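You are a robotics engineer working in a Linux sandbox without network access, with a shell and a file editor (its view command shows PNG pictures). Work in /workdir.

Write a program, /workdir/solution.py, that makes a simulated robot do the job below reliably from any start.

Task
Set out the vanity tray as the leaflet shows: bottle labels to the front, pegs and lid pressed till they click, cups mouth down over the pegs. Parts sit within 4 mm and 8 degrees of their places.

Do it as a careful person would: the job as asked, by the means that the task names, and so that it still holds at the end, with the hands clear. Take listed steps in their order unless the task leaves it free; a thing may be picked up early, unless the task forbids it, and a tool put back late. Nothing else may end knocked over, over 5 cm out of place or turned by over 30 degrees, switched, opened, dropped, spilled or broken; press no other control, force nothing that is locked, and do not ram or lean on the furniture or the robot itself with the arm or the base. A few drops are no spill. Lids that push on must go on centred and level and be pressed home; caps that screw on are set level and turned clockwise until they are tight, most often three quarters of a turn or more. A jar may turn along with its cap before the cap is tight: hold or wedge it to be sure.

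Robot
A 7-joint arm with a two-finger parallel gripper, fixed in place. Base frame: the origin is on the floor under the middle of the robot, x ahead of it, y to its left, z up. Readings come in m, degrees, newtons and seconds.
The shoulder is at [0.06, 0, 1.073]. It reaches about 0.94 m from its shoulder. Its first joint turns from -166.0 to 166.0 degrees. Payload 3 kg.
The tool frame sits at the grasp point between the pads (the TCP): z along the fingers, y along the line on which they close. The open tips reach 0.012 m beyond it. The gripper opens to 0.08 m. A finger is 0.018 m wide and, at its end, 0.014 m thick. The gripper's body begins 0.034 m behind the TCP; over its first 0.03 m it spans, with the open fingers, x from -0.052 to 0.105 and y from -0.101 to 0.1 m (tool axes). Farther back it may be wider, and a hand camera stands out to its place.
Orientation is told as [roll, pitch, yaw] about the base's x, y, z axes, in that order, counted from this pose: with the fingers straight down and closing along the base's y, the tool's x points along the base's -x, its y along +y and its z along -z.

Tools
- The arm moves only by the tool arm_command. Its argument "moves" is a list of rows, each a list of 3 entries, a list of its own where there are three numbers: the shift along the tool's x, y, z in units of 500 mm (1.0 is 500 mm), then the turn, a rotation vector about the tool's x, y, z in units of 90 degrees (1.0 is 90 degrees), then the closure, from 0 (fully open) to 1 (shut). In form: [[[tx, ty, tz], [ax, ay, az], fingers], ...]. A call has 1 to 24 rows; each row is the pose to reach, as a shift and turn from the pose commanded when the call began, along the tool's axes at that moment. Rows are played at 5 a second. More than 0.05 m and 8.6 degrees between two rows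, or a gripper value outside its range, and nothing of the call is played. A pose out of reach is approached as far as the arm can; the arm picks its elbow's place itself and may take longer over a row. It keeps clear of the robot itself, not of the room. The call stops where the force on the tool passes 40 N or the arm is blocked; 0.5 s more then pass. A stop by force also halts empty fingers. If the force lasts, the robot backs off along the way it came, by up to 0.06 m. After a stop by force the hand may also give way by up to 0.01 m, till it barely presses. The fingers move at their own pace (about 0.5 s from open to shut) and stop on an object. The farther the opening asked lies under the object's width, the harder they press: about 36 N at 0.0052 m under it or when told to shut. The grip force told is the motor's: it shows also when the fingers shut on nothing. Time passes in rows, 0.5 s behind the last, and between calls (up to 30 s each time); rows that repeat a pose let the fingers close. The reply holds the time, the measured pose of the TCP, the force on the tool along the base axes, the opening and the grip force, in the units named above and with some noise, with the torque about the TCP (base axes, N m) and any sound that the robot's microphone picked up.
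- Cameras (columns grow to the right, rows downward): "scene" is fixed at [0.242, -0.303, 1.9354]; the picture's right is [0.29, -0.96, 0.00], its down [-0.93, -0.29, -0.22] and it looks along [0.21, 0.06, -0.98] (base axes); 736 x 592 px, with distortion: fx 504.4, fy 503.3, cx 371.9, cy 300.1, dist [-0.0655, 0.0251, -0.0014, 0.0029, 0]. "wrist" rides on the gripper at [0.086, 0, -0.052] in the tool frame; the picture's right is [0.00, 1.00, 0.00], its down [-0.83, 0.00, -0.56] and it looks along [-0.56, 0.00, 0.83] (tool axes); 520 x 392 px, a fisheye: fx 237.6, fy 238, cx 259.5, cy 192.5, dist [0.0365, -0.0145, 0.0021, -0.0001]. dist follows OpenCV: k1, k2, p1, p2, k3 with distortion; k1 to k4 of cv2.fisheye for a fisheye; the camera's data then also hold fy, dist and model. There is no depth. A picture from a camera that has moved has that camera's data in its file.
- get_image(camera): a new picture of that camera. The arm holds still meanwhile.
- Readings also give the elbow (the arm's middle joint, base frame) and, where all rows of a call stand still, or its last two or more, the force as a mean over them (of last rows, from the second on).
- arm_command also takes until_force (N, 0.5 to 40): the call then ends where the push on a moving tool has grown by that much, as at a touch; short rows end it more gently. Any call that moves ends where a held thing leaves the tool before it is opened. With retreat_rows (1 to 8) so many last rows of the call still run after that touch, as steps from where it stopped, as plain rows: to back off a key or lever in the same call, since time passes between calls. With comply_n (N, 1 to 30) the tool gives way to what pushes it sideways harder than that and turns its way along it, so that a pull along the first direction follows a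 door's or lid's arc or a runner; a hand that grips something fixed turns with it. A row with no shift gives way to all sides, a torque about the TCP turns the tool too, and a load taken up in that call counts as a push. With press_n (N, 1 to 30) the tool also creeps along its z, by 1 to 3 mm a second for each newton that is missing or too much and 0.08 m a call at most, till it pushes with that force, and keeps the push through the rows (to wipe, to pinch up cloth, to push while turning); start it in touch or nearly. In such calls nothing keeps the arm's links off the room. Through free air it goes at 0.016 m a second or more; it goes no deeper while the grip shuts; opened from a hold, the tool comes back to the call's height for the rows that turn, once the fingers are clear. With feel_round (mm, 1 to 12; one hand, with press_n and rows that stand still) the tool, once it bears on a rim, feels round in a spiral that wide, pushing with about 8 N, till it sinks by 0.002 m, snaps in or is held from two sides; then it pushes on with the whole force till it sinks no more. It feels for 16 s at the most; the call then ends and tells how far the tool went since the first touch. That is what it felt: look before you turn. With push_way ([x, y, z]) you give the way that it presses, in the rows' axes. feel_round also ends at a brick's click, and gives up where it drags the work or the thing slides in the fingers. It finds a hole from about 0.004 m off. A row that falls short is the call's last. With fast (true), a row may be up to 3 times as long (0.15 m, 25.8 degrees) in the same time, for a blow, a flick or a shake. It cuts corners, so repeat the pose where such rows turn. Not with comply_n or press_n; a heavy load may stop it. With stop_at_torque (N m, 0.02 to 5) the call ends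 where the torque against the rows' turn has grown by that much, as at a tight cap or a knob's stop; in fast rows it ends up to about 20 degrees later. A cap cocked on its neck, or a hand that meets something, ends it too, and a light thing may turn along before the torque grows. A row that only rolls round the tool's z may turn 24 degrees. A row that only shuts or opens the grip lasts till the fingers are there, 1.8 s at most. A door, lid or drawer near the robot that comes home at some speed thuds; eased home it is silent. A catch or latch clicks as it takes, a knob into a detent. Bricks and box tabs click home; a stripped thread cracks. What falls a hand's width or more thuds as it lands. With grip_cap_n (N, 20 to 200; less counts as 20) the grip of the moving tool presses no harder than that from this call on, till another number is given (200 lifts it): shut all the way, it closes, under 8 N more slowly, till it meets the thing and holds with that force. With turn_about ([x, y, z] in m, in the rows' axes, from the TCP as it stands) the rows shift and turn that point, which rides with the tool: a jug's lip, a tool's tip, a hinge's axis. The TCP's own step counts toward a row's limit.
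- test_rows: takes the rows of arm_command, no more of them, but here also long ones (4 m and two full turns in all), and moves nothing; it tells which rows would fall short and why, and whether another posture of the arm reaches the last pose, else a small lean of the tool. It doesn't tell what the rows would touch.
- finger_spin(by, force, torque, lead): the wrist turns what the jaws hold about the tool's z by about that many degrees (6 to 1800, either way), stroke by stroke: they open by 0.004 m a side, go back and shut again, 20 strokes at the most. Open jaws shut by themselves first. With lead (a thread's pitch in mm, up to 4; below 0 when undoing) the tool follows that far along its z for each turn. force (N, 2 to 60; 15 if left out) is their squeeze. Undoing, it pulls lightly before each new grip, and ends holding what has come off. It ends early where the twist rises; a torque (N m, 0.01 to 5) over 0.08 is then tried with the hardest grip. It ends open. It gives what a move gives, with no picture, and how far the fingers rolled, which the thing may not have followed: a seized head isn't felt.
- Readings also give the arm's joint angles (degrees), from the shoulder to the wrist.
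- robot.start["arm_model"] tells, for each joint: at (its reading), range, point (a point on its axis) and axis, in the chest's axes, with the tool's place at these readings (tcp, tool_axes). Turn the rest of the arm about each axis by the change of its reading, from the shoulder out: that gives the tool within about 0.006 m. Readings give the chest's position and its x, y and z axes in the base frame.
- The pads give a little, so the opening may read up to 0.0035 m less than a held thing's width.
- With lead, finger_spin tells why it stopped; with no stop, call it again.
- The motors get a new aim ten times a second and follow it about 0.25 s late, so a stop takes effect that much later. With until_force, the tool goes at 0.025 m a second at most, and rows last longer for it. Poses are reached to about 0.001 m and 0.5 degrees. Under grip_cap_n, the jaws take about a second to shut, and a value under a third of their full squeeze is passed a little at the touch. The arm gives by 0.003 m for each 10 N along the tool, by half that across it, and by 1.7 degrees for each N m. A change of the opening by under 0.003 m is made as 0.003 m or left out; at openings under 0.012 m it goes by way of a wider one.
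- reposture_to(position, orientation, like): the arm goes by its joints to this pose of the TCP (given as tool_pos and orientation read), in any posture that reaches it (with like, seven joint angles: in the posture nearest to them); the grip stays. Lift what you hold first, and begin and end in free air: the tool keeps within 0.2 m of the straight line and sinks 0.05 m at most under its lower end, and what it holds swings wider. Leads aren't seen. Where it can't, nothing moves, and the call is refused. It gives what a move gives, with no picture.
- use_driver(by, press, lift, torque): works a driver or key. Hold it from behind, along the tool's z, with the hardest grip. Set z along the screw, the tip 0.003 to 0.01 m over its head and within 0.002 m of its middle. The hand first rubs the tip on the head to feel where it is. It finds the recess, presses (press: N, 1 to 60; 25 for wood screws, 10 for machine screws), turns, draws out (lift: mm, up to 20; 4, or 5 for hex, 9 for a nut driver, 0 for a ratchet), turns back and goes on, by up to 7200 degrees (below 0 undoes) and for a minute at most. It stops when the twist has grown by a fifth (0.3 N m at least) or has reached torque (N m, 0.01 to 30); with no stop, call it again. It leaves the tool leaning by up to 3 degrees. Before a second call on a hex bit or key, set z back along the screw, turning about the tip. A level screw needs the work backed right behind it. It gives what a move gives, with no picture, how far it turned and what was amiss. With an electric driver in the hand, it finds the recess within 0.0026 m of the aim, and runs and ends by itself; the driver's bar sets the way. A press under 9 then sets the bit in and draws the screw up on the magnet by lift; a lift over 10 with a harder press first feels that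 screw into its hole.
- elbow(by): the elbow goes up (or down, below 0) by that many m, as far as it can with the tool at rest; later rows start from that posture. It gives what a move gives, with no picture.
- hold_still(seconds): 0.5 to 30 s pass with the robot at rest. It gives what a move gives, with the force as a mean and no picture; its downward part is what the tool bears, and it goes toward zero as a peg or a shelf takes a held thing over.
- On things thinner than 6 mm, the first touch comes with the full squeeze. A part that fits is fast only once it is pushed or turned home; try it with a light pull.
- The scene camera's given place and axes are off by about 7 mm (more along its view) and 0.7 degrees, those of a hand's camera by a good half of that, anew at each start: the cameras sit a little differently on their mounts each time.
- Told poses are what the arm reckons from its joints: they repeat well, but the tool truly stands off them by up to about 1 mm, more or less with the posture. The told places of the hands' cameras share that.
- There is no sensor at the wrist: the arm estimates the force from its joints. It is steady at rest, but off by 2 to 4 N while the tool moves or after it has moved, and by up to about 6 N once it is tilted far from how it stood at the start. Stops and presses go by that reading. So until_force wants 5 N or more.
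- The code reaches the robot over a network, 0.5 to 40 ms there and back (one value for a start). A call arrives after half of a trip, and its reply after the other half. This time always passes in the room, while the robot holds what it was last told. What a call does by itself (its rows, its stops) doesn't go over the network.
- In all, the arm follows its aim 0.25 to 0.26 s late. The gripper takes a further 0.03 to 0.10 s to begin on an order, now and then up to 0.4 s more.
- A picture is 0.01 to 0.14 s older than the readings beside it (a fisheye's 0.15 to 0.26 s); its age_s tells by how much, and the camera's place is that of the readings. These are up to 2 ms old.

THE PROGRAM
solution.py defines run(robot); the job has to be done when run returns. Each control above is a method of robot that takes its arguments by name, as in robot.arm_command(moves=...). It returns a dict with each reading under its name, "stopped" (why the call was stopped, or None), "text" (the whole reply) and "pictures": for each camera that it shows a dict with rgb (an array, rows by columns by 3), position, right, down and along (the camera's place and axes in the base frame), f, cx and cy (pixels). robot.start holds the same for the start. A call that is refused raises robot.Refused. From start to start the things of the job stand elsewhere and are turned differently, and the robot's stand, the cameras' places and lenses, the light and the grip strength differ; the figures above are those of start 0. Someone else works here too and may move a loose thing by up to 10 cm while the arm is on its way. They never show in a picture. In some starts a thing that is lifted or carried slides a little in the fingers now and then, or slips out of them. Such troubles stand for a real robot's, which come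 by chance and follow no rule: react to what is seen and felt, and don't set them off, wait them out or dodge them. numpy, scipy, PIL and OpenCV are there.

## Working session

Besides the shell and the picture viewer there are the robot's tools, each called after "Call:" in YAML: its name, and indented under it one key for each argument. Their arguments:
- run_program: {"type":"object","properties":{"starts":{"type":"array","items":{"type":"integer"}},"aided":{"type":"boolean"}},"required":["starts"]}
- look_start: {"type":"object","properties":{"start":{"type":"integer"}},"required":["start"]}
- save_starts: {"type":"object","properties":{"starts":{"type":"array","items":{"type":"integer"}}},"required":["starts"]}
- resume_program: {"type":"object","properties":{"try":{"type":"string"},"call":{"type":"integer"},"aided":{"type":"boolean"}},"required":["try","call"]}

Start 0 reads:
clock: 0.0
tool_pos: [0.146, -0.449, 1.0967]
orientation: [0.0, 0.0, 0.0]
ft_force: [0.0, 0.0, 0.0]
moment: [0.0, 0.0, 0.0]
width: 0.08
gripper_force: 0.1
joint angles: [-77.0, -16.7, -2.0, 132.9, -0.6, 63.8, -78.6]
elbow: [0.0551, 0.0108, 1.3991]
chest position: [0.0001, -0.0001, 1.0729]
chest axes: [[1.0, 0.0, 0.0], [0.0, 1.0, 0.0], [0.0, 0.0, 1.0]]
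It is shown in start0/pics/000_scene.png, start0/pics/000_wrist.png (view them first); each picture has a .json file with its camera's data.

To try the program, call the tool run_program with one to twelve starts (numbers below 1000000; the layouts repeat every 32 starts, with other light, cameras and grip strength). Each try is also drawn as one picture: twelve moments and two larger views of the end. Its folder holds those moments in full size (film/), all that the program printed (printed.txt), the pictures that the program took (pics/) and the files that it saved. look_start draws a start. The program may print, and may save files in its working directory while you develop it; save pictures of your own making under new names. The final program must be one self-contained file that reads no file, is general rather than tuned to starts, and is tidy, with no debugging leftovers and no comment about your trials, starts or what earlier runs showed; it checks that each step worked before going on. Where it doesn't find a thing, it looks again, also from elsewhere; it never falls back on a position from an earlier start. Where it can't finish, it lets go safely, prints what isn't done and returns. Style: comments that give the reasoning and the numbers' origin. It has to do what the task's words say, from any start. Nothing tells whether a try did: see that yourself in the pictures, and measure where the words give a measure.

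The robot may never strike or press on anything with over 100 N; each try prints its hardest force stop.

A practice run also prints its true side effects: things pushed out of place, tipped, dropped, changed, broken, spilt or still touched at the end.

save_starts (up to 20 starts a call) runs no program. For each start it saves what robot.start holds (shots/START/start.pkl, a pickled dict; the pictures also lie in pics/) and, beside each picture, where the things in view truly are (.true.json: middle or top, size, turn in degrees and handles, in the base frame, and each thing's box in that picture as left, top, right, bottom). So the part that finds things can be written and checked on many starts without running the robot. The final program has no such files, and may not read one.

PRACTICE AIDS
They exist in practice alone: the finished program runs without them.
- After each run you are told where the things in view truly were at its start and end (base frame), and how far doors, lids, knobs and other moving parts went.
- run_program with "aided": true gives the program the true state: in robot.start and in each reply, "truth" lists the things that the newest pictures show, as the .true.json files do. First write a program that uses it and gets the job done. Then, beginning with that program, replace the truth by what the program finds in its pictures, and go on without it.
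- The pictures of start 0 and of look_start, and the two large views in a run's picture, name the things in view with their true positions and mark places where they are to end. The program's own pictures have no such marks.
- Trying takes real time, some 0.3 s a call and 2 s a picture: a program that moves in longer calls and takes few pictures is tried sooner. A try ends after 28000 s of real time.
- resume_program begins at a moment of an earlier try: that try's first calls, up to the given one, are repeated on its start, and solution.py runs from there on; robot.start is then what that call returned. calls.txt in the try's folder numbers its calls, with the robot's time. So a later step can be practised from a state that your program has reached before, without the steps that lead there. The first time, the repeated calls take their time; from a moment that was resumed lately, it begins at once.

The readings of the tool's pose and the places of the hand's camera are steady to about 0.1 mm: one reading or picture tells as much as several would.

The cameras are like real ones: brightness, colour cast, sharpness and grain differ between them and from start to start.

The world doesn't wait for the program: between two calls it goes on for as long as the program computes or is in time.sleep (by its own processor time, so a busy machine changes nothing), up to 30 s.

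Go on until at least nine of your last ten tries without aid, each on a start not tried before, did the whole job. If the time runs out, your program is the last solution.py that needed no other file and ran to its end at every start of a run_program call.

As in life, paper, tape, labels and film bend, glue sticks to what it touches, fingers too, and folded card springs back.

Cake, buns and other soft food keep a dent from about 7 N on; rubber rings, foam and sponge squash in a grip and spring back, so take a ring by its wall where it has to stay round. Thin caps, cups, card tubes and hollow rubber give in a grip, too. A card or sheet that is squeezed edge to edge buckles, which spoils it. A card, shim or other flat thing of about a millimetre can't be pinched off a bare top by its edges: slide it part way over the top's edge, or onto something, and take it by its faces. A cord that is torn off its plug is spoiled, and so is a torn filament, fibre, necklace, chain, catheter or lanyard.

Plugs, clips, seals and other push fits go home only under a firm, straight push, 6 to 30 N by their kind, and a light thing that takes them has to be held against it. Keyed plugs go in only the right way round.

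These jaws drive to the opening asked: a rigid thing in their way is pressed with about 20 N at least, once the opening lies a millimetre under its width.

```bash
cd /workdir; ls -laR . | head -50; cat start0/pics/*.json; nproc; free -g; python3 -c "import cv2, scipy, numpy; print(cv2.__version__, scipy.__version__, numpy.__version__)"; python3 --version; pip list 2>/dev/null
```

```text
.:
total 16
drwxr-xr-x  4 agent agent 4096 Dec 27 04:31 .
drwxr-xr-x 22 root  root  4096 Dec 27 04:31 ..
drwxr-xr-x  2 agent agent 4096 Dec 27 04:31 pics
drwxr-xr-x  3 agent agent 4096 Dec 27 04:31 start0

./pics:
total 8
drwxr-xr-x 2 agent agent 4096 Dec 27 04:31 .
drwxr-xr-x 4 agent agent 4096 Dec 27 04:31 ..

./start0:
total 12
drwxr-xr-x 3 agent agent 4096 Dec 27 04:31 .
drwxr-xr-x 4 agent agent 4096 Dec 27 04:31 ..
drwxr-xr-x 2 agent agent 4096 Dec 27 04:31 pics

./start0/pics:
total 944
drwxr-xr-x 2 agent agent   4096 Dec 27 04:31 .
drwxr-xr-x 3 agent agent   4096 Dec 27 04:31 ..
-rw-r--r-- 1 agent agent    275 Jan  1  1970 000_scene.json
-rw-r--r-- 1 agent agent 627899 Jan  1  1970 000_scene.png
-rw-r--r-- 1 agent agent    271 Jan  1  1970 000_wrist.json
-rw-r--r-- 1 agent agent 316204 Jan  1  1970 000_wrist.png
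{"position": [0.242, -0.303, 1.9354], "right": [0.2941, -0.9558, 0.0], "down": [-0.9326, -0.287, -0.2188], "along": [0.2092, 0.0644, -0.9758], "f": 504.4, "cx": 371.9, "cy": 300.1, "fy": 503.3, "dist": [-0.0655, 0.0251, -0.0014, 0.0029, 0], "model": "radial", "age_s": 0.088}{"position": [0.061, -0.4483, 1.149], "right": [0.0007, 1.0, 0.0014], "down": [0.8267, -0.0014, 0.5627], "along": [0.5628, 0.0008, -0.8267], "f": 237.6, "cx": 259.5, "cy": 192.5, "fy": 238.0, "dist": [0.0365, -0.0145, 0.0021, -0.0001], "model": "fisheye", "age_s": 0.176}2
               total        used        free      shared  buff/cache   available
Mem:               3           0           3           0           0           3
Swap:              0           0           0
4.12.0 1.16.1 2.3.5
Python 3.13.15
```

View /workdir/start0/pics/000_scene.png

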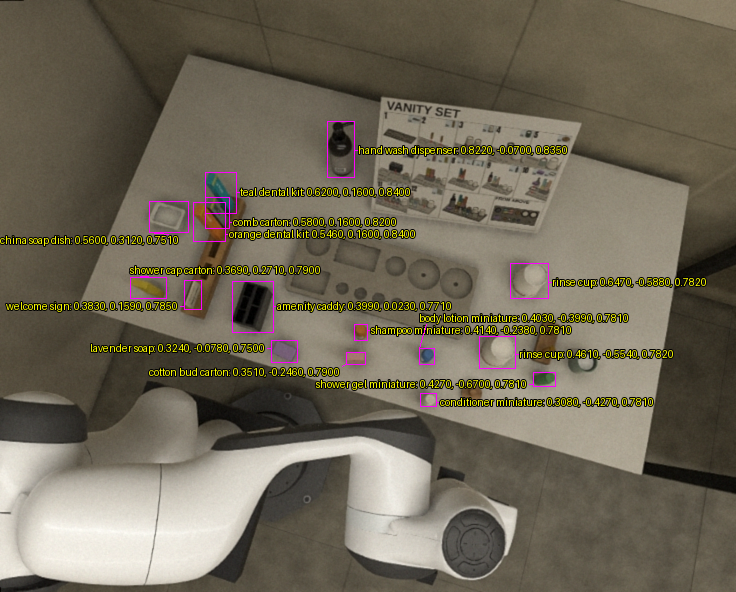

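View /workdir/start0/pics/000_wrist.png

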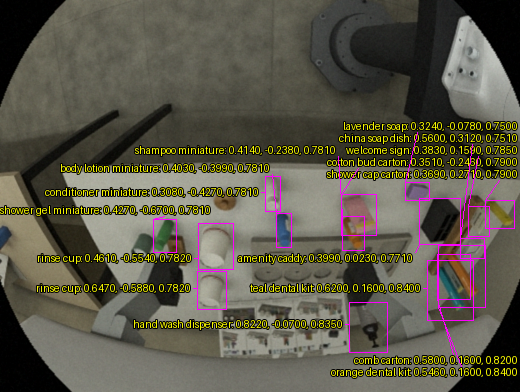

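Call:
save_starts:
  starts: [0,1,2,3,4,5,6,7,8,9,10,11,12,13,14,15]

```text
shots/0: start.pkl, pics/000_scene.true.json, pics/000_wrist.true.json
shots/1: start.pkl, pics/000_scene.true.json, pics/000_wrist.true.json
shots/2: start.pkl, pics/000_scene.true.json, pics/000_wrist.true.json
shots/3: start.pkl, pics/000_scene.true.json, pics/000_wrist.true.json
shots/4: start.pkl, pics/000_scene.true.json, pics/000_wrist.true.json
shots/5: start.pkl, pics/000_scene.true.json, pics/000_wrist.true.json
shots/6: start.pkl, pics/000_scene.true.json, pics/000_wrist.true.json
shots/7: start.pkl, pics/000_scene.true.json, pics/000_wrist.true.json
shots/8: start.pkl, pics/000_scene.true.json, pics/000_wrist.true.json
shots/9: start.pkl, pics/000_scene.true.json, pics/000_wrist.true.json
shots/10: start.pkl, pics/000_scene.true.json, pics/000_wrist.true.json
shots/11: start.pkl, pics/000_scene.true.json, pics/000_wrist.true.json
shots/12: start.pkl, pics/000_scene.true.json, pics/000_wrist.true.json
shots/13: start.pkl, pics/000_scene.true.json, pics/000_wrist.true.json
shots/14: start.pkl, pics/000_scene.true.json, pics/000_wrist.true.json
shots/15: start.pkl, pics/000_scene.true.json, pics/000_wrist.true.json
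```

Call:
look_start:
  start: 1

```text
clock: 0.0
tool_pos: [0.477, -0.0525, 1.0105]
orientation: [0.0, 0.0, 0.0]
ft_force: [0.0, 0.0, 0.0]
moment: [0.0, 0.0, 0.0]
width: 0.0799
gripper_force: 0.2
joint angles: [-5.9, -17.4, -1.3, 147.1, -0.5, 50.3, -6.8]
elbow: [0.0439, 0.0, 1.3989]
chest position: [0.0001, -0.0001, 1.073]
chest axes: [[1.0, 0.0, 0.0], [0.0, 1.0, 0.0], [0.0, 0.0, 1.0]]
pictures: runs/002_start1/pics/000_scene.png, runs/002_start1/pics/000_wrist.png
```

```bash
cd /workdir; ls -R shots/0 runs; cat shots/0/pics/000_scene.true.json; echo; cat shots/0/pics/000_wrist.true.json | head -50; python3 -c "
import pickle
s=pickle.load(open('shots/0/start.pkl','rb'))
for k,v in s.items():
    if k=='pictures':
        for c,p in v.items(): print(c,{a:(b if a!='rgb' else b.shape) for a,b in p.items()})
    else: print(k,v)
"
```

```text
runs:
002_start1

runs/002_start1:
pics

runs/002_start1/pics:
000_scene.json
000_scene.png
000_wrist.json
000_wrist.png

shots/0:
pics
start.pkl

shots/0/pics:
000_scene.json
000_scene.png
000_scene.true.json
000_wrist.json
000_wrist.png
000_wrist.true.json
{"time_s": 0.0, "things": [{"name": "hand wash dispenser", "centre": [0.822, -0.07, 0.835], "size": [0.058, 0.066, 0.191], "yaw": 38.0, "tilt": 0, "foot_top_z": [0.74, 0.931], "box": [327, 121, 354, 177]}, {"name": "amenity caddy", "centre": [0.399, 0.023, 0.771], "size": [0.1, 0.058, 0.062], "yaw": 1.0, "tilt": 0, "foot_top_z": [0.74, 0.802], "box": [232, 281, 273, 332]}, {"name": "shower cap carton", "centre": [0.369, 0.271, 0.79], "size": [0.04, 0.016, 0.1], "yaw": -90.0, "tilt": 0, "foot_top_z": [0.74, 0.84], "box": [130, 277, 166, 298]}, {"name": "cotton bud carton", "centre": [0.351, -0.246, 0.79], "size": [0.04, 0.016, 0.1], "yaw": 107.0, "tilt": 0, "foot_top_z": [0.74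, 0.84], "box": [346, 352, 365, 364]}, {"name": "teal dental kit", "centre": [0.62, 0.16, 0.84], "size": [0.026, 0.017, 0.19], "yaw": 0.0, "tilt": 0, "foot_top_z": [0.745, 0.935], "box": [205, 172, 236, 213]}, {"name": "comb carton", "centre": [0.58, 0.16, 0.82], "size": [0.026, 0.013, 0.15], "yaw": 0.0, "tilt": 0, "foot_top_z": [0.745, 0.895], "box": [205, 197, 229, 228]}, {"name": "orange dental kit", "centre": [0.546, 0.16, 0.84], "size": [0.026, 0.017, 0.19], "yaw": 0.0, "tilt": 0, "foot_top_z": [0.745, 0.935], "box": [193, 202, 225, 241]}, {"name": "welcome sign", "centre": [0.383, 0.159, 0.785], "size": [0.06, 0.003, 0.08], "yaw": 0.0, "tilt": 2, "foot_top_z": [0.745, 0.825], "box": [184, 280, 201, 309]}, {"name": "rinse cup", "centre": [0.461, -0.554, 0.782], "size": [0.07, 0.07, 0.085], "yaw": 105.0, "tilt": 0, "foot_top_z": [0.74, 0.825], "box": [479, 336, 515, 368]}, {"name": "rinse cup", "centre": [0.647, -0.588, 0.782], "size": [0.07, 0.07, 0.085], "yaw": -101.0, "tilt": 0, "foot_top_z": [0.74, 0.825], "box": [510, 263, 548, 298]}, {"name": "shampoo miniature", "centre": [0.414, -0.238, 0.781], "size": [0.028, 0.028, 0.083], "yaw": -107.0, "tilt": 0, "foot_top_z": [0.74, 0.823], "box": [354, 324, 367, 340]}, {"name": "conditioner miniature", "centre": [0.308, -0.427, 0.781], "size": [0.028, 0.028, 0.083], "yaw": 100.0, "tilt": 0, "foot_top_z": [0.74, 0.823], "box": [420, 393, 436, 406]}, {"name": "shower gel miniature", "centre": [0.427, -0.67, 0.781], "size": [0.028, 0.028, 0.083], "yaw": 20.0, "tilt": 0, "foot_top_z": [0.74, 0.823], "box": [533, 372, 555, 386]}, {"name": "body lotion miniature", "centre": [0.403, -0.399, 0.781], "size": [0.028, 0.028, 0.083], "yaw": -169.0, "tilt": 0, "foot_top_z": [0.74, 0.823], "box": [419, 348, 434, 364]}, {"name": "china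 soap dish", "centre": [0.56, 0.312, 0.751], "size": [0.082, 0.056, 0.022], "yaw": -91.0, "tilt": 0, "foot_top_z": [0.74, 0.762], "box": [149, 201, 188, 232]}, {"name": "lavender soap", "centre": [0.324, -0.078, 0.75], "size": [0.054, 0.034, 0.02], "yaw": 82.0, "tilt": 0, "foot_top_z": [0.74, 0.76], "box": [271, 340, 297, 362]}]}
{"time_s": 0.0, "things": [{"name": "hand wash dispenser", "centre": [0.822, -0.07, 0.835], "size": [0.058, 0.066, 0.191], "yaw": 38.0, "tilt": 0, "foot_top_z": [0.74, 0.931], "box": [349, 302, 387, 352]}, {"name": "amenity caddy", "centre": [0.399, 0.023, 0.771], "size": [0.1, 0.058, 0.062], "yaw": 1.0, "tilt": 0, "foot_top_z": [0.74, 0.802], "box": [419, 198, 460, 244]}, {"name": "shower cap carton", "centre": [0.369, 0.271, 0.79], "size": [0.04, 0.016, 0.1], "yaw": -90.0, "tilt": 0, "foot_top_z": [0.74, 0.84], "box": [485, 200, 514, 228]}, {"name": "cotton bud carton", "centre": [0.351, -0.246, 0.79], "size": [0.04, 0.016, 0.1], "yaw": 107.0, "tilt": 0, "foot_top_z": [0.74, 0.84], "box": [341, 194, 376, 235]}, {"name": "teal dental kit", "centre": [0.62, 0.16, 0.84], "size": [0.026, 0.017, 0.19], "yaw": 0.0, "tilt": 0, "foot_top_z": [0.745, 0.935], "box": [427, 260, 473, 320]}, {"name": "comb carton", "centre": [0.58, 0.16, 0.82], "size": [0.026, 0.013, 0.15], "yaw": 0.0, "tilt": 0, "foot_top_z": [0.745, 0.895], "box": [437, 254, 470, 299]}, {"name": "orange dental kit", "centre": [0.546, 0.16, 0.84], "size": [0.026, 0.017, 0.19], "yaw": 0.0, "tilt": 0, "foot_top_z": [0.745, 0.935], "box": [438, 245, 485, 307]}, {"name": "welcome sign", "centre": [0.383, 0.159, 0.785], "size": [0.06, 0.003, 0.08], "yaw": 0.0, "tilt": 2, "foot_top_z": [0.745, 0.825], "box": [468, 206, 489, 236]}, {"name": "rinse cup", "centre": [0.461, -0.554, 0.782], "size":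 [0.07, 0.07, 0.085], "yaw": 105.0, "tilt": 0, "foot_top_z": [0.74, 0.825], "box": [198, 223, 233, 269]}, {"name": "rinse cup", "centre": [0.647, -0.588, 0.782], "size": [0.07, 0.07, 0.085], "yaw": -101.0, "tilt": 0, "foot_top_z": [0.74, 0.825], "box": [197, 271, 226, 309]}, {"name": "shampoo miniature", "centre": [0.414, -0.238, 0.781], "size": [0.028, 0.028, 0.083], "yaw": -107.0, "tilt": 0, "foot_top_z": [0.74, 0.823], "box": [342, 216, 364, 250]}, {"name": "conditioner miniature", "centre": [0.308, -0.427, 0.781], "size": [0.028, 0.028, 0.083], "yaw": 100.0, "tilt": 0, "foot_top_z": [0.74, 0.823], "box": [265, 176, 280, 211]}, {"name": "shower gel miniature", "centre": [0.427, -0.67, 0.781], "size": [0.028, 0.028, 0.083], "yaw": 20.0, "tilt": 0, "foot_top_z": [0.74, 0.823], "box": [153, 219, 176, 252]}, {"name": "body lotion miniature", "centre": [0.403, -0.399, 0.781], "size": [0.028, 0.028, 0.083], "yaw": -169.0, "tilt": 0, "foot_top_z": [0.74, 0.823], "box": [276, 213, 291, 247]}, {"name": "china soap dish", "centre": [0.56, 0.312, 0.751], "size": [0.082, 0.056, 0.022], "yaw": -91.0, "tilt": 0, "foot_top_z": [0.74, 0.762], "box": [460, 238, 484, 258]}, {"name": "lavender soap", "centre": [0.324, -0.078, 0.75], "size": [0.054, 0.034, 0.02], "yaw": 82.0, "tilt": 0, "foot_top_z": [0.74, 0.76], "box": [405, 182, 429, 200]}]}stopped None
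text clock: 0.0
tool_pos: [0.146, -0.449, 1.0967]
orientation: [0.0, 0.0, 0.0]
ft_force: [0.0, 0.0, 0.0]
moment: [0.0, 0.0, 0.0]
width: 0.08
gripper_force: 0.1
joint angles: [-77.0, -16.7, -2.0, 132.9, -0.6, 63.8, -78.6]
elbow: [0.0551, 0.0108, 1.3991]
chest position: [0.0001, -0.0001, 1.0729]
chest axes: [[1.0, 0.0, 0.0], [0.0, 1.0, 0.0], [0.0, 0.0, 1.0]]
clock 0.0
tool_pos [0.146, -0.449, 1.0967]
orientation [0.0, 0.0, 0.0]
ft_force [0.0, 0.0, 0.0]
moment [0.0, 0.0, 0.0]
width 0.08
gripper_force 0.1
joint angles [-77.0, -16.7, -2.0, 132.9, -0.6, 63.8, -78.6]
elbow [0.0551, 0.0108, 1.3991]
chest position [0.0001, -0.0001, 1.0729]
chest axes [[1.0, 0.0, 0.0], [0.0, 1.0, 0.0], [0.0, 0.0, 1.0]]
scene {'position': array([ 0.242 , -0.303 ,  1.9354]), 'right': array([ 0.2941, -0.9558,  0.    ]), 'down': array([-0.9326, -0.287 , -0.2188]), 'along': array([ 0.2092,  0.0644, -0.9758]), 'f': 504.4, 'cx': 371.9, 'cy': 300.1, 'fy': 503.3, 'dist': array([-0.0655,  0.0251, -0.0014,  0.0029,  0.    ]), 'model': 'radial', 'age_s': 0.088, 'rgb': (592, 736, 3)}
wrist {'position': array([ 0.061 , -0.4483,  1.149 ]), 'right': array([7.0e-04, 1.0e+00, 1.4e-03]), 'down': array([ 0.8267, -0.0014,  0.5627]), 'along': array([ 5.628e-01,  8.000e-04, -8.267e-01]), 'f': 237.6, 'cx': 259.5, 'cy': 192.5, 'fy': 238.0, 'dist': array([ 0.0365, -0.0145,  0.0021, -0.0001]), 'model': 'fisheye', 'age_s': 0.176, 'rgb': (392, 520, 3)}
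arm_model {'at': [-77.03, -16.67, -1.98, 132.88, -0.63, 63.79, -78.62], 'range': [[-164.0, 164.0], [-99.0, 99.0], [-164.0, 164.0], [6.0, 174.0], [-164.0, 164.0], [-33.0, 179.0], [-209.0, 119.0]], 'point': [[0.06, 0.0, 0.0], [0.06, 0.0, 0.0], [0.0396, 0.0883, 0.3027], [0.0546, 0.0107, 0.3264], [0.1288, -0.3629, 0.2308], [0.1288, -0.3629, 0.2308], [0.1461, -0.4492, 0.1238]], 'axis': [[0.0, 0.0, 1.0], [0.9745, 0.2245, 0.0], [-0.0644, 0.2795, 0.958], [0.9813, 0.1922, 0.0099], [0.1767, -0.8796, -0.4417], [0.9804, 0.197, 0.0], [-0.0001, 0.0001, -1.0]], 'slides': [False, False, False, False, False, False, False], 'tcp': [0.1461, -0.4492, 0.0238], 'tool_axes': [[-1.0, 0.0004, 0.0001], [0.0004, 1.0, 0.0001], [-0.0001, 0.0001, -1.0]]}
```

View /workdir/runs/002_start1/pics/000_scene.png

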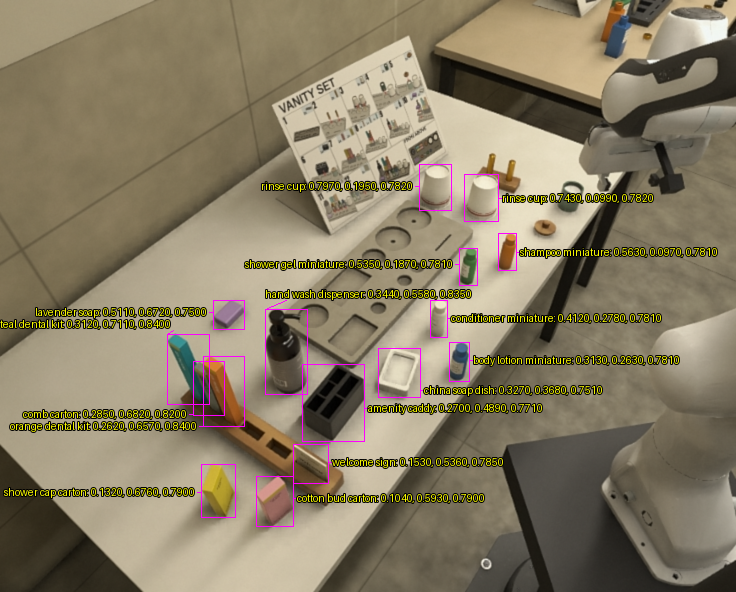

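View /workdir/runs/002_start1/pics/000_wrist.png

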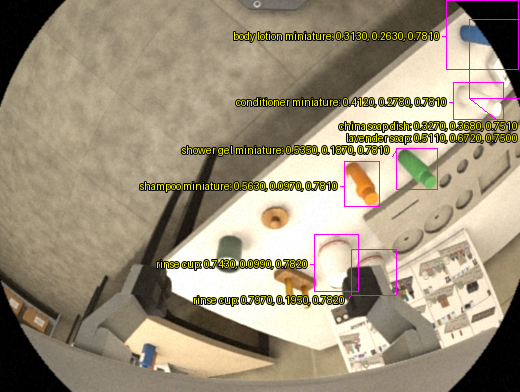

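```bash
cd /workdir; mkdir -p tmp; python3 -c "
import cv2, numpy as np
ims=[cv2.imread(f'shots/{i}/pics/000_scene.png') for i in range(16)]
print([im.shape for im in ims])
ims2=[cv2.imread(f'shots/{i}/pics/000_wrist.png') for i in range(16)]
print([im.shape for im in ims2])
for k in range(4):
    a=[cv2.resize(im,(736,592)) for im in ims[4*k:4*k+4]]
    cv2.imwrite(f'tmp/m{k}.png',np.vstack([np.hstack(a[:2]),np.hstack(a[2:])]))
"
for i in $(seq 0 15); do cat shots/$i/pics/000_scene.json; echo; done;  for i in $(seq 0 15); do cat shots/$i/pics/000_wrist.json; echo; done
```

```text
[(592, 736, 3), (592, 736, 3), (592, 736, 3), (592, 736, 3), (592, 736, 3), (592, 736, 3), (592, 736, 3), (592, 736, 3), (592, 736, 3), (592, 736, 3), (592, 736, 3), (592, 736, 3), (592, 736, 3), (592, 736, 3), (592, 736, 3), (592, 736, 3)]
[(392, 520, 3), (392, 520, 3), (392, 520, 3), (392, 520, 3), (392, 520, 3), (392, 520, 3), (392, 520, 3), (392, 520, 3), (392, 520, 3), (392, 520, 3), (392, 520, 3), (392, 520, 3), (392, 520, 3), (392, 520, 3), (392, 520, 3), (392, 520, 3)]
{"position": [0.242, -0.303, 1.9354], "right": [0.2941, -0.9558, 0.0], "down": [-0.9326, -0.287, -0.2188], "along": [0.2092, 0.0644, -0.9758], "f": 504.4, "cx": 371.9, "cy": 300.1, "fy": 503.3, "dist": [-0.0655, 0.0251, -0.0014, 0.0029, 0], "model": "radial", "age_s": 0.088}
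{"position": [-0.2238, 0.4868, 1.608], "right": [-0.1525, -0.9883, 0.0], "down": [-0.7469, 0.1152, -0.6549], "along": [0.6472, -0.0999, -0.7557], "f": 572.3, "cx": 371.9, "cy": 300.1, "fy": 571.2, "dist": [-0.0655, 0.0251, -0.0014, 0.0029, 0], "model": "radial", "age_s": 0.11}
{"position": [0.5357, -0.1288, 1.9009], "right": [0.9553, -0.2957, 0.0], "down": [-0.2816, -0.9099, -0.3044], "along": [0.09, 0.2908, -0.9525], "f": 474.5, "cx": 371.9, "cy": 300.1, "fy": 473.6, "dist": [-0.0655, 0.0251, -0.0014, 0.0029, 0], "model": "radial", "age_s": 0.095}
{"position": [0.2163, -0.0598, 1.8885], "right": [-0.6554, -0.7553, 0.0], "down": [-0.734, 0.6368, -0.2361], "along": [0.1784, -0.1547, -0.9717], "f": 494.2, "cx": 371.9, "cy": 300.1, "fy": 493.2, "dist": [-0.0655, 0.0251, -0.0014, 0.0029, 0], "model": "radial", "age_s": 0.046}
{"position": [0.1733, -0.2341, 2.1593], "right": [0.8212, -0.5707, 0.0], "down": [-0.5245, -0.7548, -0.3939], "along": [0.2248, 0.3235, -0.9191], "f": 746.9, "cx": 371.9, "cy": 300.1, "fy": 745.4, "dist": [-0.0655, 0.0251, -0.0014, 0.0029, 0], "model": "radial", "age_s": 0.063}
{"position": [0.3517, 0.0179, 1.9096], "right": [0.7951, -0.6065, 0.0], "down": [-0.5881, -0.7709, -0.2447], "along": [0.1484, 0.1946, -0.9696], "f": 565.4, "cx": 371.9, "cy": 300.1, "fy": 564.3, "dist": [-0.0655, 0.0251, -0.0014, 0.0029, 0], "model": "radial", "age_s": 0.097}
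{"position": [0.3298, 0.0269, 1.8913], "right": [0.7906, -0.6123, 0.0], "down": [-0.6055, -0.7819, -0.1482], "along": [0.0908, 0.1172, -0.989], "f": 524.7, "cx": 371.9, "cy": 300.1, "fy": 523.6, "dist": [-0.0655, 0.0251, -0.0014, 0.0029, 0], "model": "radial", "age_s": 0.067}
{"position": [0.5439, -0.1552, 1.8465], "right": [0.9608, -0.2774, 0.0], "down": [-0.2533, -0.8773, -0.4076], "along": [0.1131, 0.3916, -0.9132], "f": 565.2, "cx": 371.9, "cy": 300.1, "fy": 564.0, "dist": [-0.0655, 0.0251, -0.0014, 0.0029, 0], "model": "radial", "age_s": 0.028}
{"position": [0.4381, -0.0601, 1.9057], "right": [0.9865, -0.1638, 0.0], "down": [-0.1595, -0.9602, -0.2295], "along": [0.0376, 0.2264, -0.9733], "f": 608.7, "cx": 371.9, "cy": 300.1, "fy": 607.5, "dist": [-0.0655, 0.0251, -0.0014, 0.0029, 0], "model": "radial", "age_s": 0.093}
{"position": [-0.5459, 0.3775, 1.7141], "right": [-0.0156, -0.9999, 0.0], "down": [-0.6874, 0.0107, -0.7262], "along": [0.7262, -0.0113, -0.6874], "f": 746.9, "cx": 371.9, "cy": 300.1, "fy": 745.4, "dist": [-0.0655, 0.0251, -0.0014, 0.0029, 0], "model": "radial", "age_s": 0.027}
{"position": [0.1993, 0.1101, 2.1886], "right": [0.8124, -0.5831, 0.0], "down": [-0.5628, -0.7842, -0.2614], "along": [0.1524, 0.2124, -0.9652], "f": 746.9, "cx": 371.9, "cy": 300.1, "fy": 745.4, "dist": [-0.0655, 0.0251, -0.0014, 0.0029, 0], "model": "radial", "age_s": 0.025}
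{"position": [0.5358, -0.2056, 1.8387], "right": [0.9998, 0.0214, 0.0], "down": [0.0201, -0.9404, -0.3396], "along": [-0.0073, 0.3395, -0.9406], "f": 447.6, "cx": 371.9, "cy": 300.1, "fy": 446.7, "dist": [-0.0655, 0.0251, -0.0014, 0.0029, 0], "model": "radial", "age_s": 0.104}
{"position": [0.5821, -0.0527, 1.8147], "right": [0.9975, 0.0701, 0.0], "down": [0.0655, -0.9329, -0.354], "along": [-0.0248, 0.3531, -0.9352], "f": 448.0, "cx": 371.9, "cy": 300.1, "fy": 447.1, "dist": [-0.0655, 0.0251, -0.0014, 0.0029, 0], "model": "radial", "age_s": 0.034}
{"position": [0.1824, 0.2997, 1.8912], "right": [0.2022, -0.9793, 0.0], "down": [-0.9589, -0.198, -0.2033], "along": [0.1991, 0.0411, -0.9791], "f": 609.7, "cx": 371.9, "cy": 300.1, "fy": 608.4, "dist": [-0.0655, 0.0251, -0.0014, 0.0029, 0], "model": "radial", "age_s": 0.09}
{"position": [0.5565, -0.1429, 1.8863], "right": [0.9937, -0.1119, 0.0], "down": [-0.1072, -0.9521, -0.2863], "along": [0.032, 0.2845, -0.9581], "f": 532.2, "cx": 371.9, "cy": 300.1, "fy": 531.1, "dist": [-0.0655, 0.0251, -0.0014, 0.0029, 0], "model": "radial", "age_s": 0.108}
{"position": [0.1009, -0.0836, 2.1865], "right": [0.7217, -0.6922, 0.0], "down": [-0.6563, -0.6843, -0.3178], "along": [0.2199, 0.2293, -0.9482], "f": 746.9, "cx": 371.9, "cy": 300.1, "fy": 745.4, "dist": [-0.0655, 0.0251, -0.0014, 0.0029, 0], "model": "radial", "age_s": 0.115}
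{"position": [0.061, -0.4483, 1.149], "right": [0.0007, 1.0, 0.0014], "down": [0.8267, -0.0014, 0.5627], "along": [0.5628, 0.0008, -0.8267], "f": 237.6, "cx": 259.5, "cy": 192.5, "fy": 238.0, "dist": [0.0365, -0.0145, 0.0021, -0.0001], "model": "fisheye", "age_s": 0.176}
{"position": [0.3901, -0.0538, 1.0626], "right": [-0.0005, 1.0, -0.0004], "down": [0.8269, 0.0006, 0.5624], "along": [0.5624, -0.0, -0.8269], "f": 237.6, "cx": 259.5, "cy": 192.5, "fy": 238.0, "dist": [0.0365, -0.0145, 0.0021, -0.0001], "model": "fisheye", "age_s": 0.223}
{"position": [0.3324, 0.3534, 1.0537], "right": [0.0, 1.0, 0.0015], "down": [0.8267, -0.0009, 0.5627], "along": [0.5627, 0.0013, -0.8267], "f": 237.6, "cx": 259.5, "cy": 192.5, "fy": 238.0, "dist": [0.0365, -0.0145, 0.0021, -0.0001], "model": "fisheye", "age_s": 0.247}
{"position": [0.3696, -0.164, 1.1277], "right": [-0.0012, 1.0, 0.0006], "down": [0.8267, 0.0007, 0.5626], "along": [0.5626, 0.0012, -0.8267], "f": 237.6, "cx": 259.5, "cy": 192.5, "fy": 238.0, "dist": [0.0365, -0.0145, 0.0021, -0.0001], "model": "fisheye", "age_s": 0.209}
{"position": [0.4029, -0.0043, 1.1139], "right": [-0.0004, 1.0, 0.0017], "down": [0.8279, -0.0007, 0.5609], "along": [0.5609, 0.0016, -0.8279], "f": 237.6, "cx": 259.5, "cy": 192.5, "fy": 238.0, "dist": [0.0365, -0.0145, 0.0021, -0.0001], "model": "fisheye", "age_s": 0.225}
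{"position": [0.4212, -0.0834, 1.1412], "right": [-0.0011, 1.0, -0.0009], "down": [0.8255, 0.0014, 0.5644], "along": [0.5644, -0.0001, -0.8255], "f": 237.6, "cx": 259.5, "cy": 192.5, "fy": 238.0, "dist": [0.0365, -0.0145, 0.0021, -0.0001], "model": "fisheye", "age_s": 0.244}
{"position": [0.3275, -0.0555, 1.1328], "right": [0.0003, 1.0, -0.0006], "down": [0.8275, 0.0001, 0.5615], "along": [0.5615, -0.0006, -0.8275], "f": 237.6, "cx": 259.5, "cy": 192.5, "fy": 238.0, "dist": [0.0365, -0.0145, 0.0021, -0.0001], "model": "fisheye", "age_s": 0.201}
{"position": [0.1678, 0.4571, 1.063], "right": [-0.0012, 1.0, -0.0004], "down": [0.8267, 0.0012, 0.5627], "along": [0.5627, 0.0004, -0.8267], "f": 237.6, "cx": 259.5, "cy": 192.5, "fy": 238.0, "dist": [0.0365, -0.0145, 0.0021, -0.0001], "model": "fisheye", "age_s": 0.206}
{"position": [0.217, 0.4565, 1.151], "right": [-0.0018, 1.0, -0.0007], "down": [0.8276, 0.0018, 0.5615], "along": [0.5615, 0.0004, -0.8276], "f": 237.6, "cx": 259.5, "cy": 192.5, "fy": 238.0, "dist": [0.0365, -0.0145, 0.0021, -0.0001], "model": "fisheye", "age_s": 0.173}
{"position": [0.3603, 0.0753, 1.1019], "right": [-0.0033, 1.0, -0.0019], "down": [0.827, 0.0037, 0.5621], "along": [0.5621, 0.0003, -0.827], "f": 237.6, "cx": 259.5, "cy": 192.5, "fy": 238.0, "dist": [0.0365, -0.0145, 0.0021, -0.0001], "model": "fisheye", "age_s": 0.188}
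{"position": [0.3872, 0.0743, 1.1387], "right": [0.0003, 1.0, -0.0001], "down": [0.8266, -0.0002, 0.5628], "along": [0.5628, -0.0001, -0.8266], "f": 237.6, "cx": 259.5, "cy": 192.5, "fy": 238.0, "dist": [0.0365, -0.0145, 0.0021, -0.0001], "model": "fisheye", "age_s": 0.234}
{"position": [0.3055, -0.0822, 1.1418], "right": [-0.0014, 1.0, -0.0006], "down": [0.827, 0.0014, 0.5622], "along": [0.5622, 0.0003, -0.827], "f": 237.6, "cx": 259.5, "cy": 192.5, "fy": 238.0, "dist": [0.0365, -0.0145, 0.0021, -0.0001], "model": "fisheye", "age_s": 0.24}
{"position": [0.361, 0.2211, 1.1131], "right": [-0.0024, 1.0, 0.0002], "down": [0.8275, 0.0019, 0.5615], "along": [0.5615, 0.0015, -0.8275], "f": 237.6, "cx": 259.5, "cy": 192.5, "fy": 238.0, "dist": [0.0365, -0.0145, 0.0021, -0.0001], "model": "fisheye", "age_s": 0.218}
{"position": [0.39, -0.0865, 1.0594], "right": [0.0007, 1.0, -0.0001], "down": [0.827, -0.0005, 0.5622], "along": [0.5622, -0.0004, -0.827], "f": 237.6, "cx": 259.5, "cy": 192.5, "fy": 238.0, "dist": [0.0365, -0.0145, 0.0021, -0.0001], "model": "fisheye", "age_s": 0.171}
{"position": [0.307, 0.3996, 1.0646], "right": [-0.0001, 1.0, 0.0012], "down": [0.8263, -0.0006, 0.5633], "along": [0.5633, 0.001, -0.8263], "f": 237.6, "cx": 259.5, "cy": 192.5, "fy": 238.0, "dist": [0.0365, -0.0145, 0.0021, -0.0001], "model": "fisheye", "age_s": 0.2}
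{"position": [0.3526, 0.057, 1.12], "right": [-0.0009, 1.0, 0.0], "down": [0.8265, 0.0007, 0.5629], "along": [0.5629, 0.0005, -0.8265], "f": 237.6, "cx": 259.5, "cy": 192.5, "fy": 238.0, "dist": [0.0365, -0.0145, 0.0021, -0.0001], "model": "fisheye", "age_s": 0.211}
```

View /workdir/tmp/m0.png

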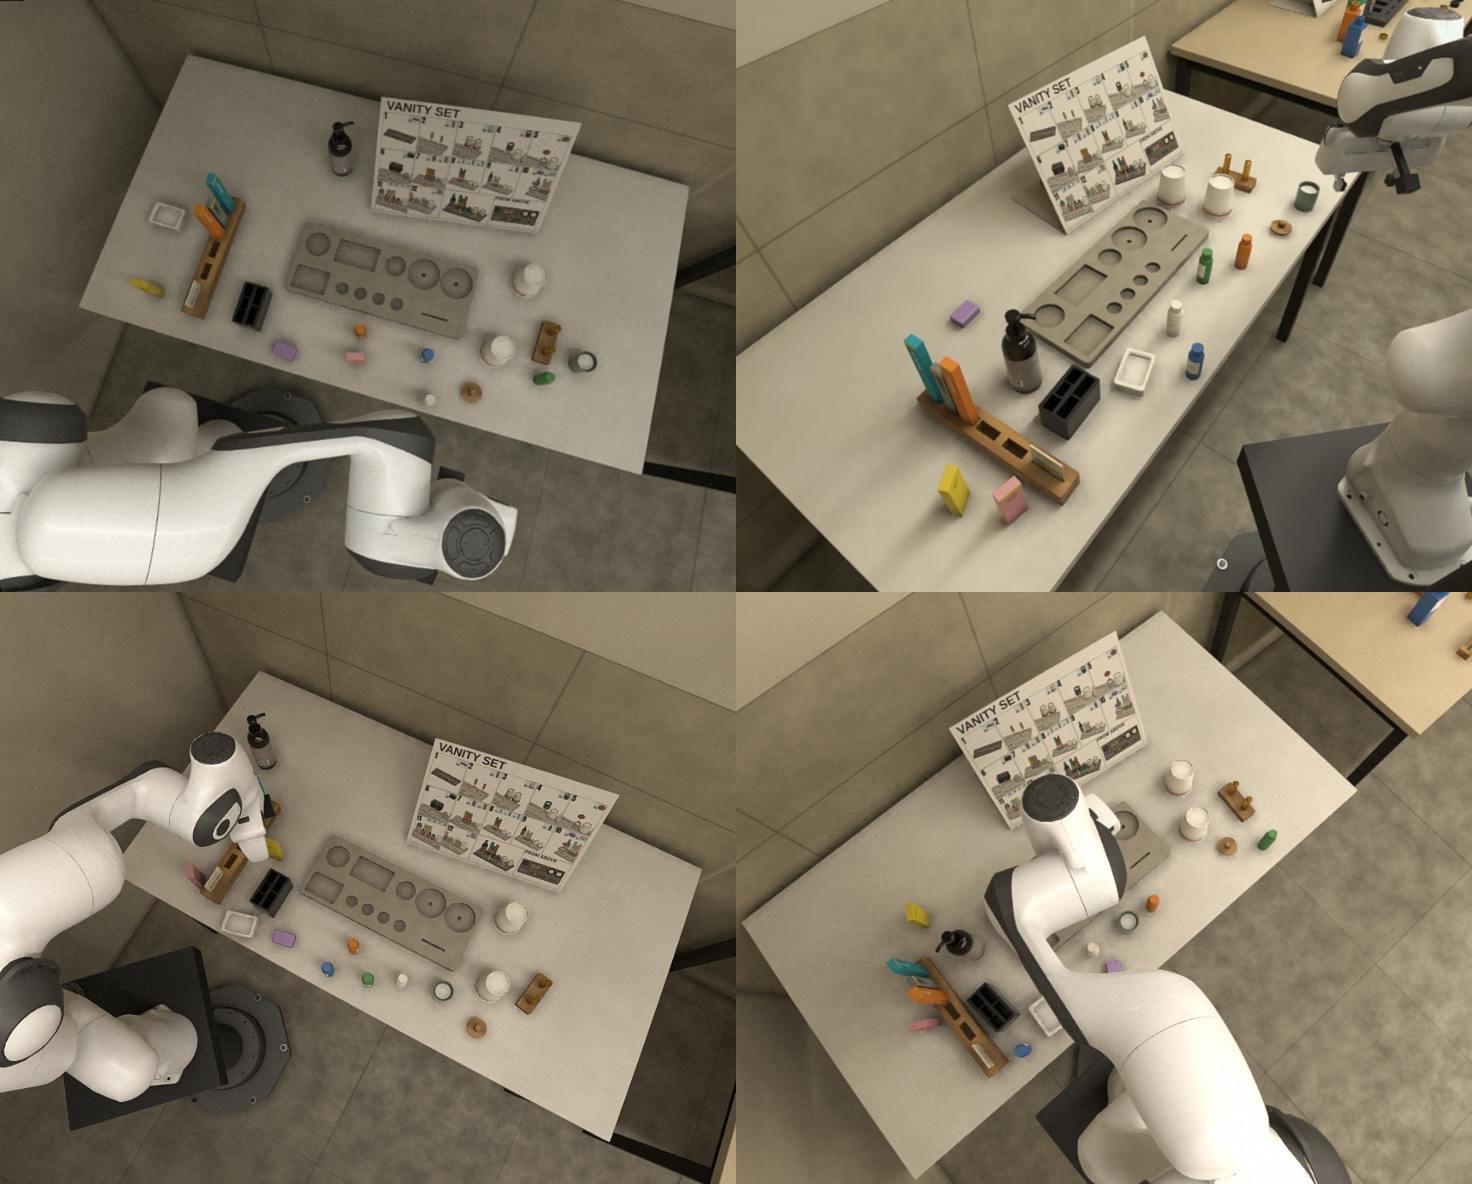

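View /workdir/tmp/m1.png

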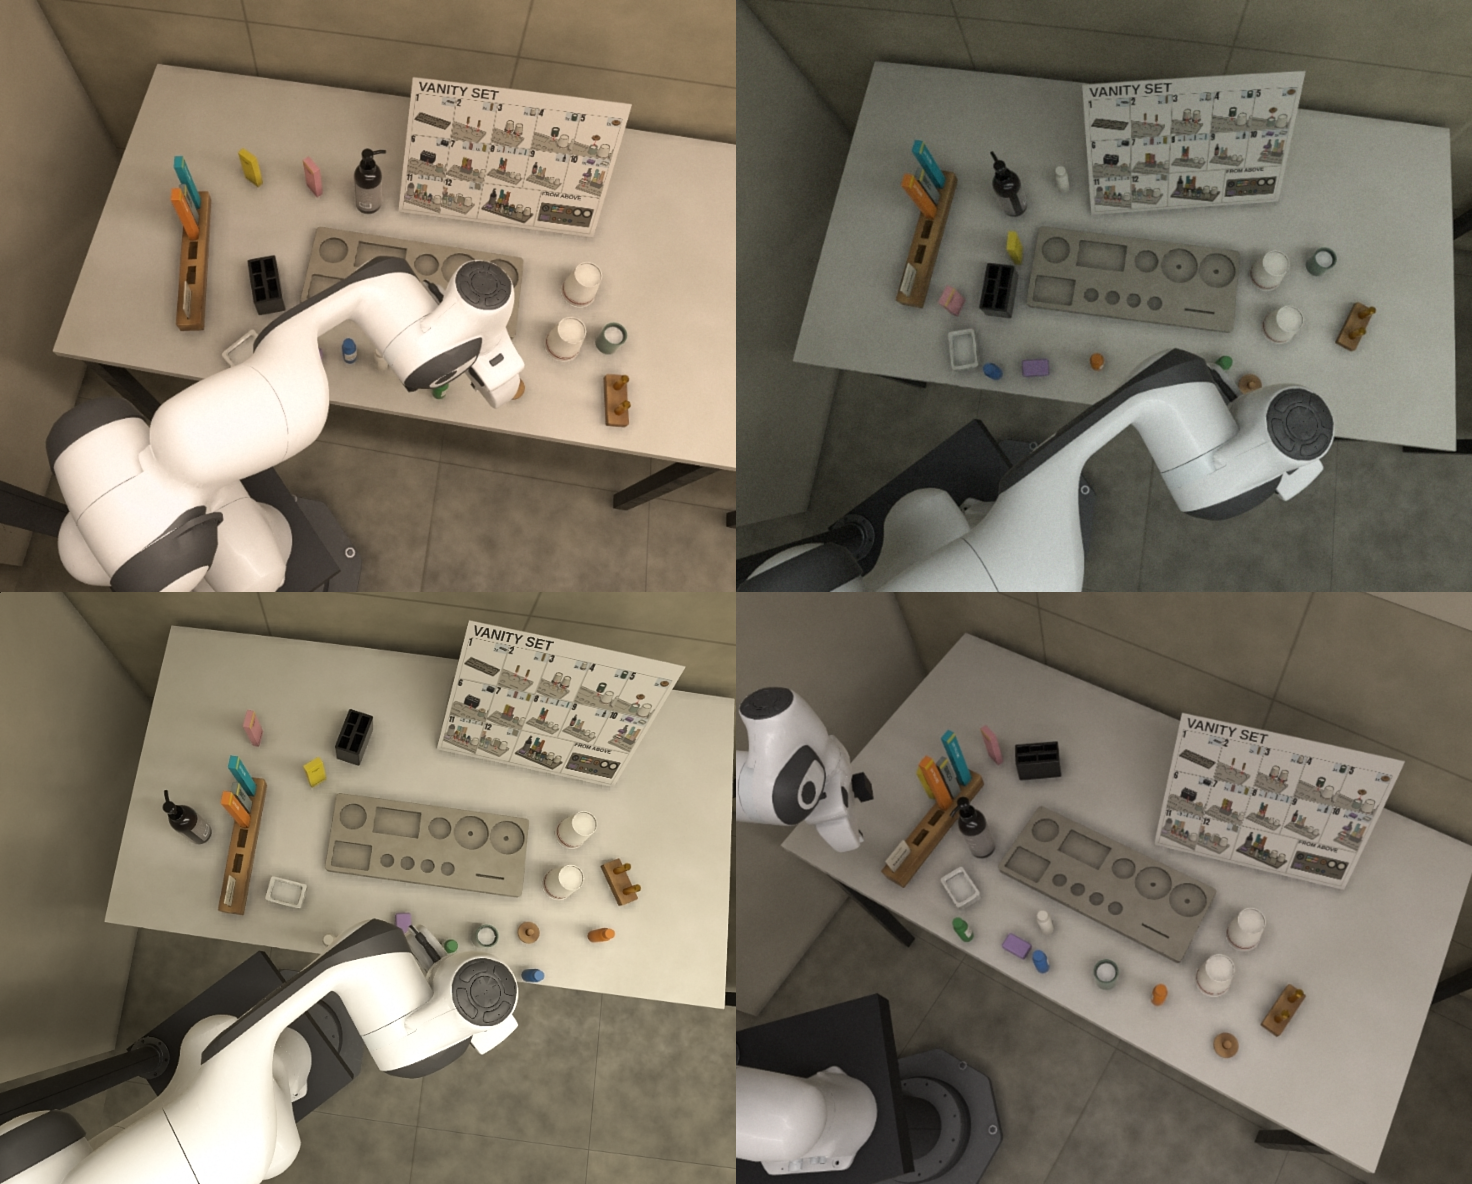

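Call:
save_starts:
  starts: [16,17,18,19,20,21]

```text
shots/16: start.pkl, pics/000_scene.true.json, pics/000_wrist.true.json
shots/17: start.pkl, pics/000_scene.true.json, pics/000_wrist.true.json
shots/18: start.pkl, pics/000_scene.true.json, pics/000_wrist.true.json
shots/19: start.pkl, pics/000_scene.true.json, pics/000_wrist.true.json
shots/20: start.pkl, pics/000_scene.true.json, pics/000_wrist.true.json
shots/21: start.pkl, pics/000_scene.true.json, pics/000_wrist.true.json
```

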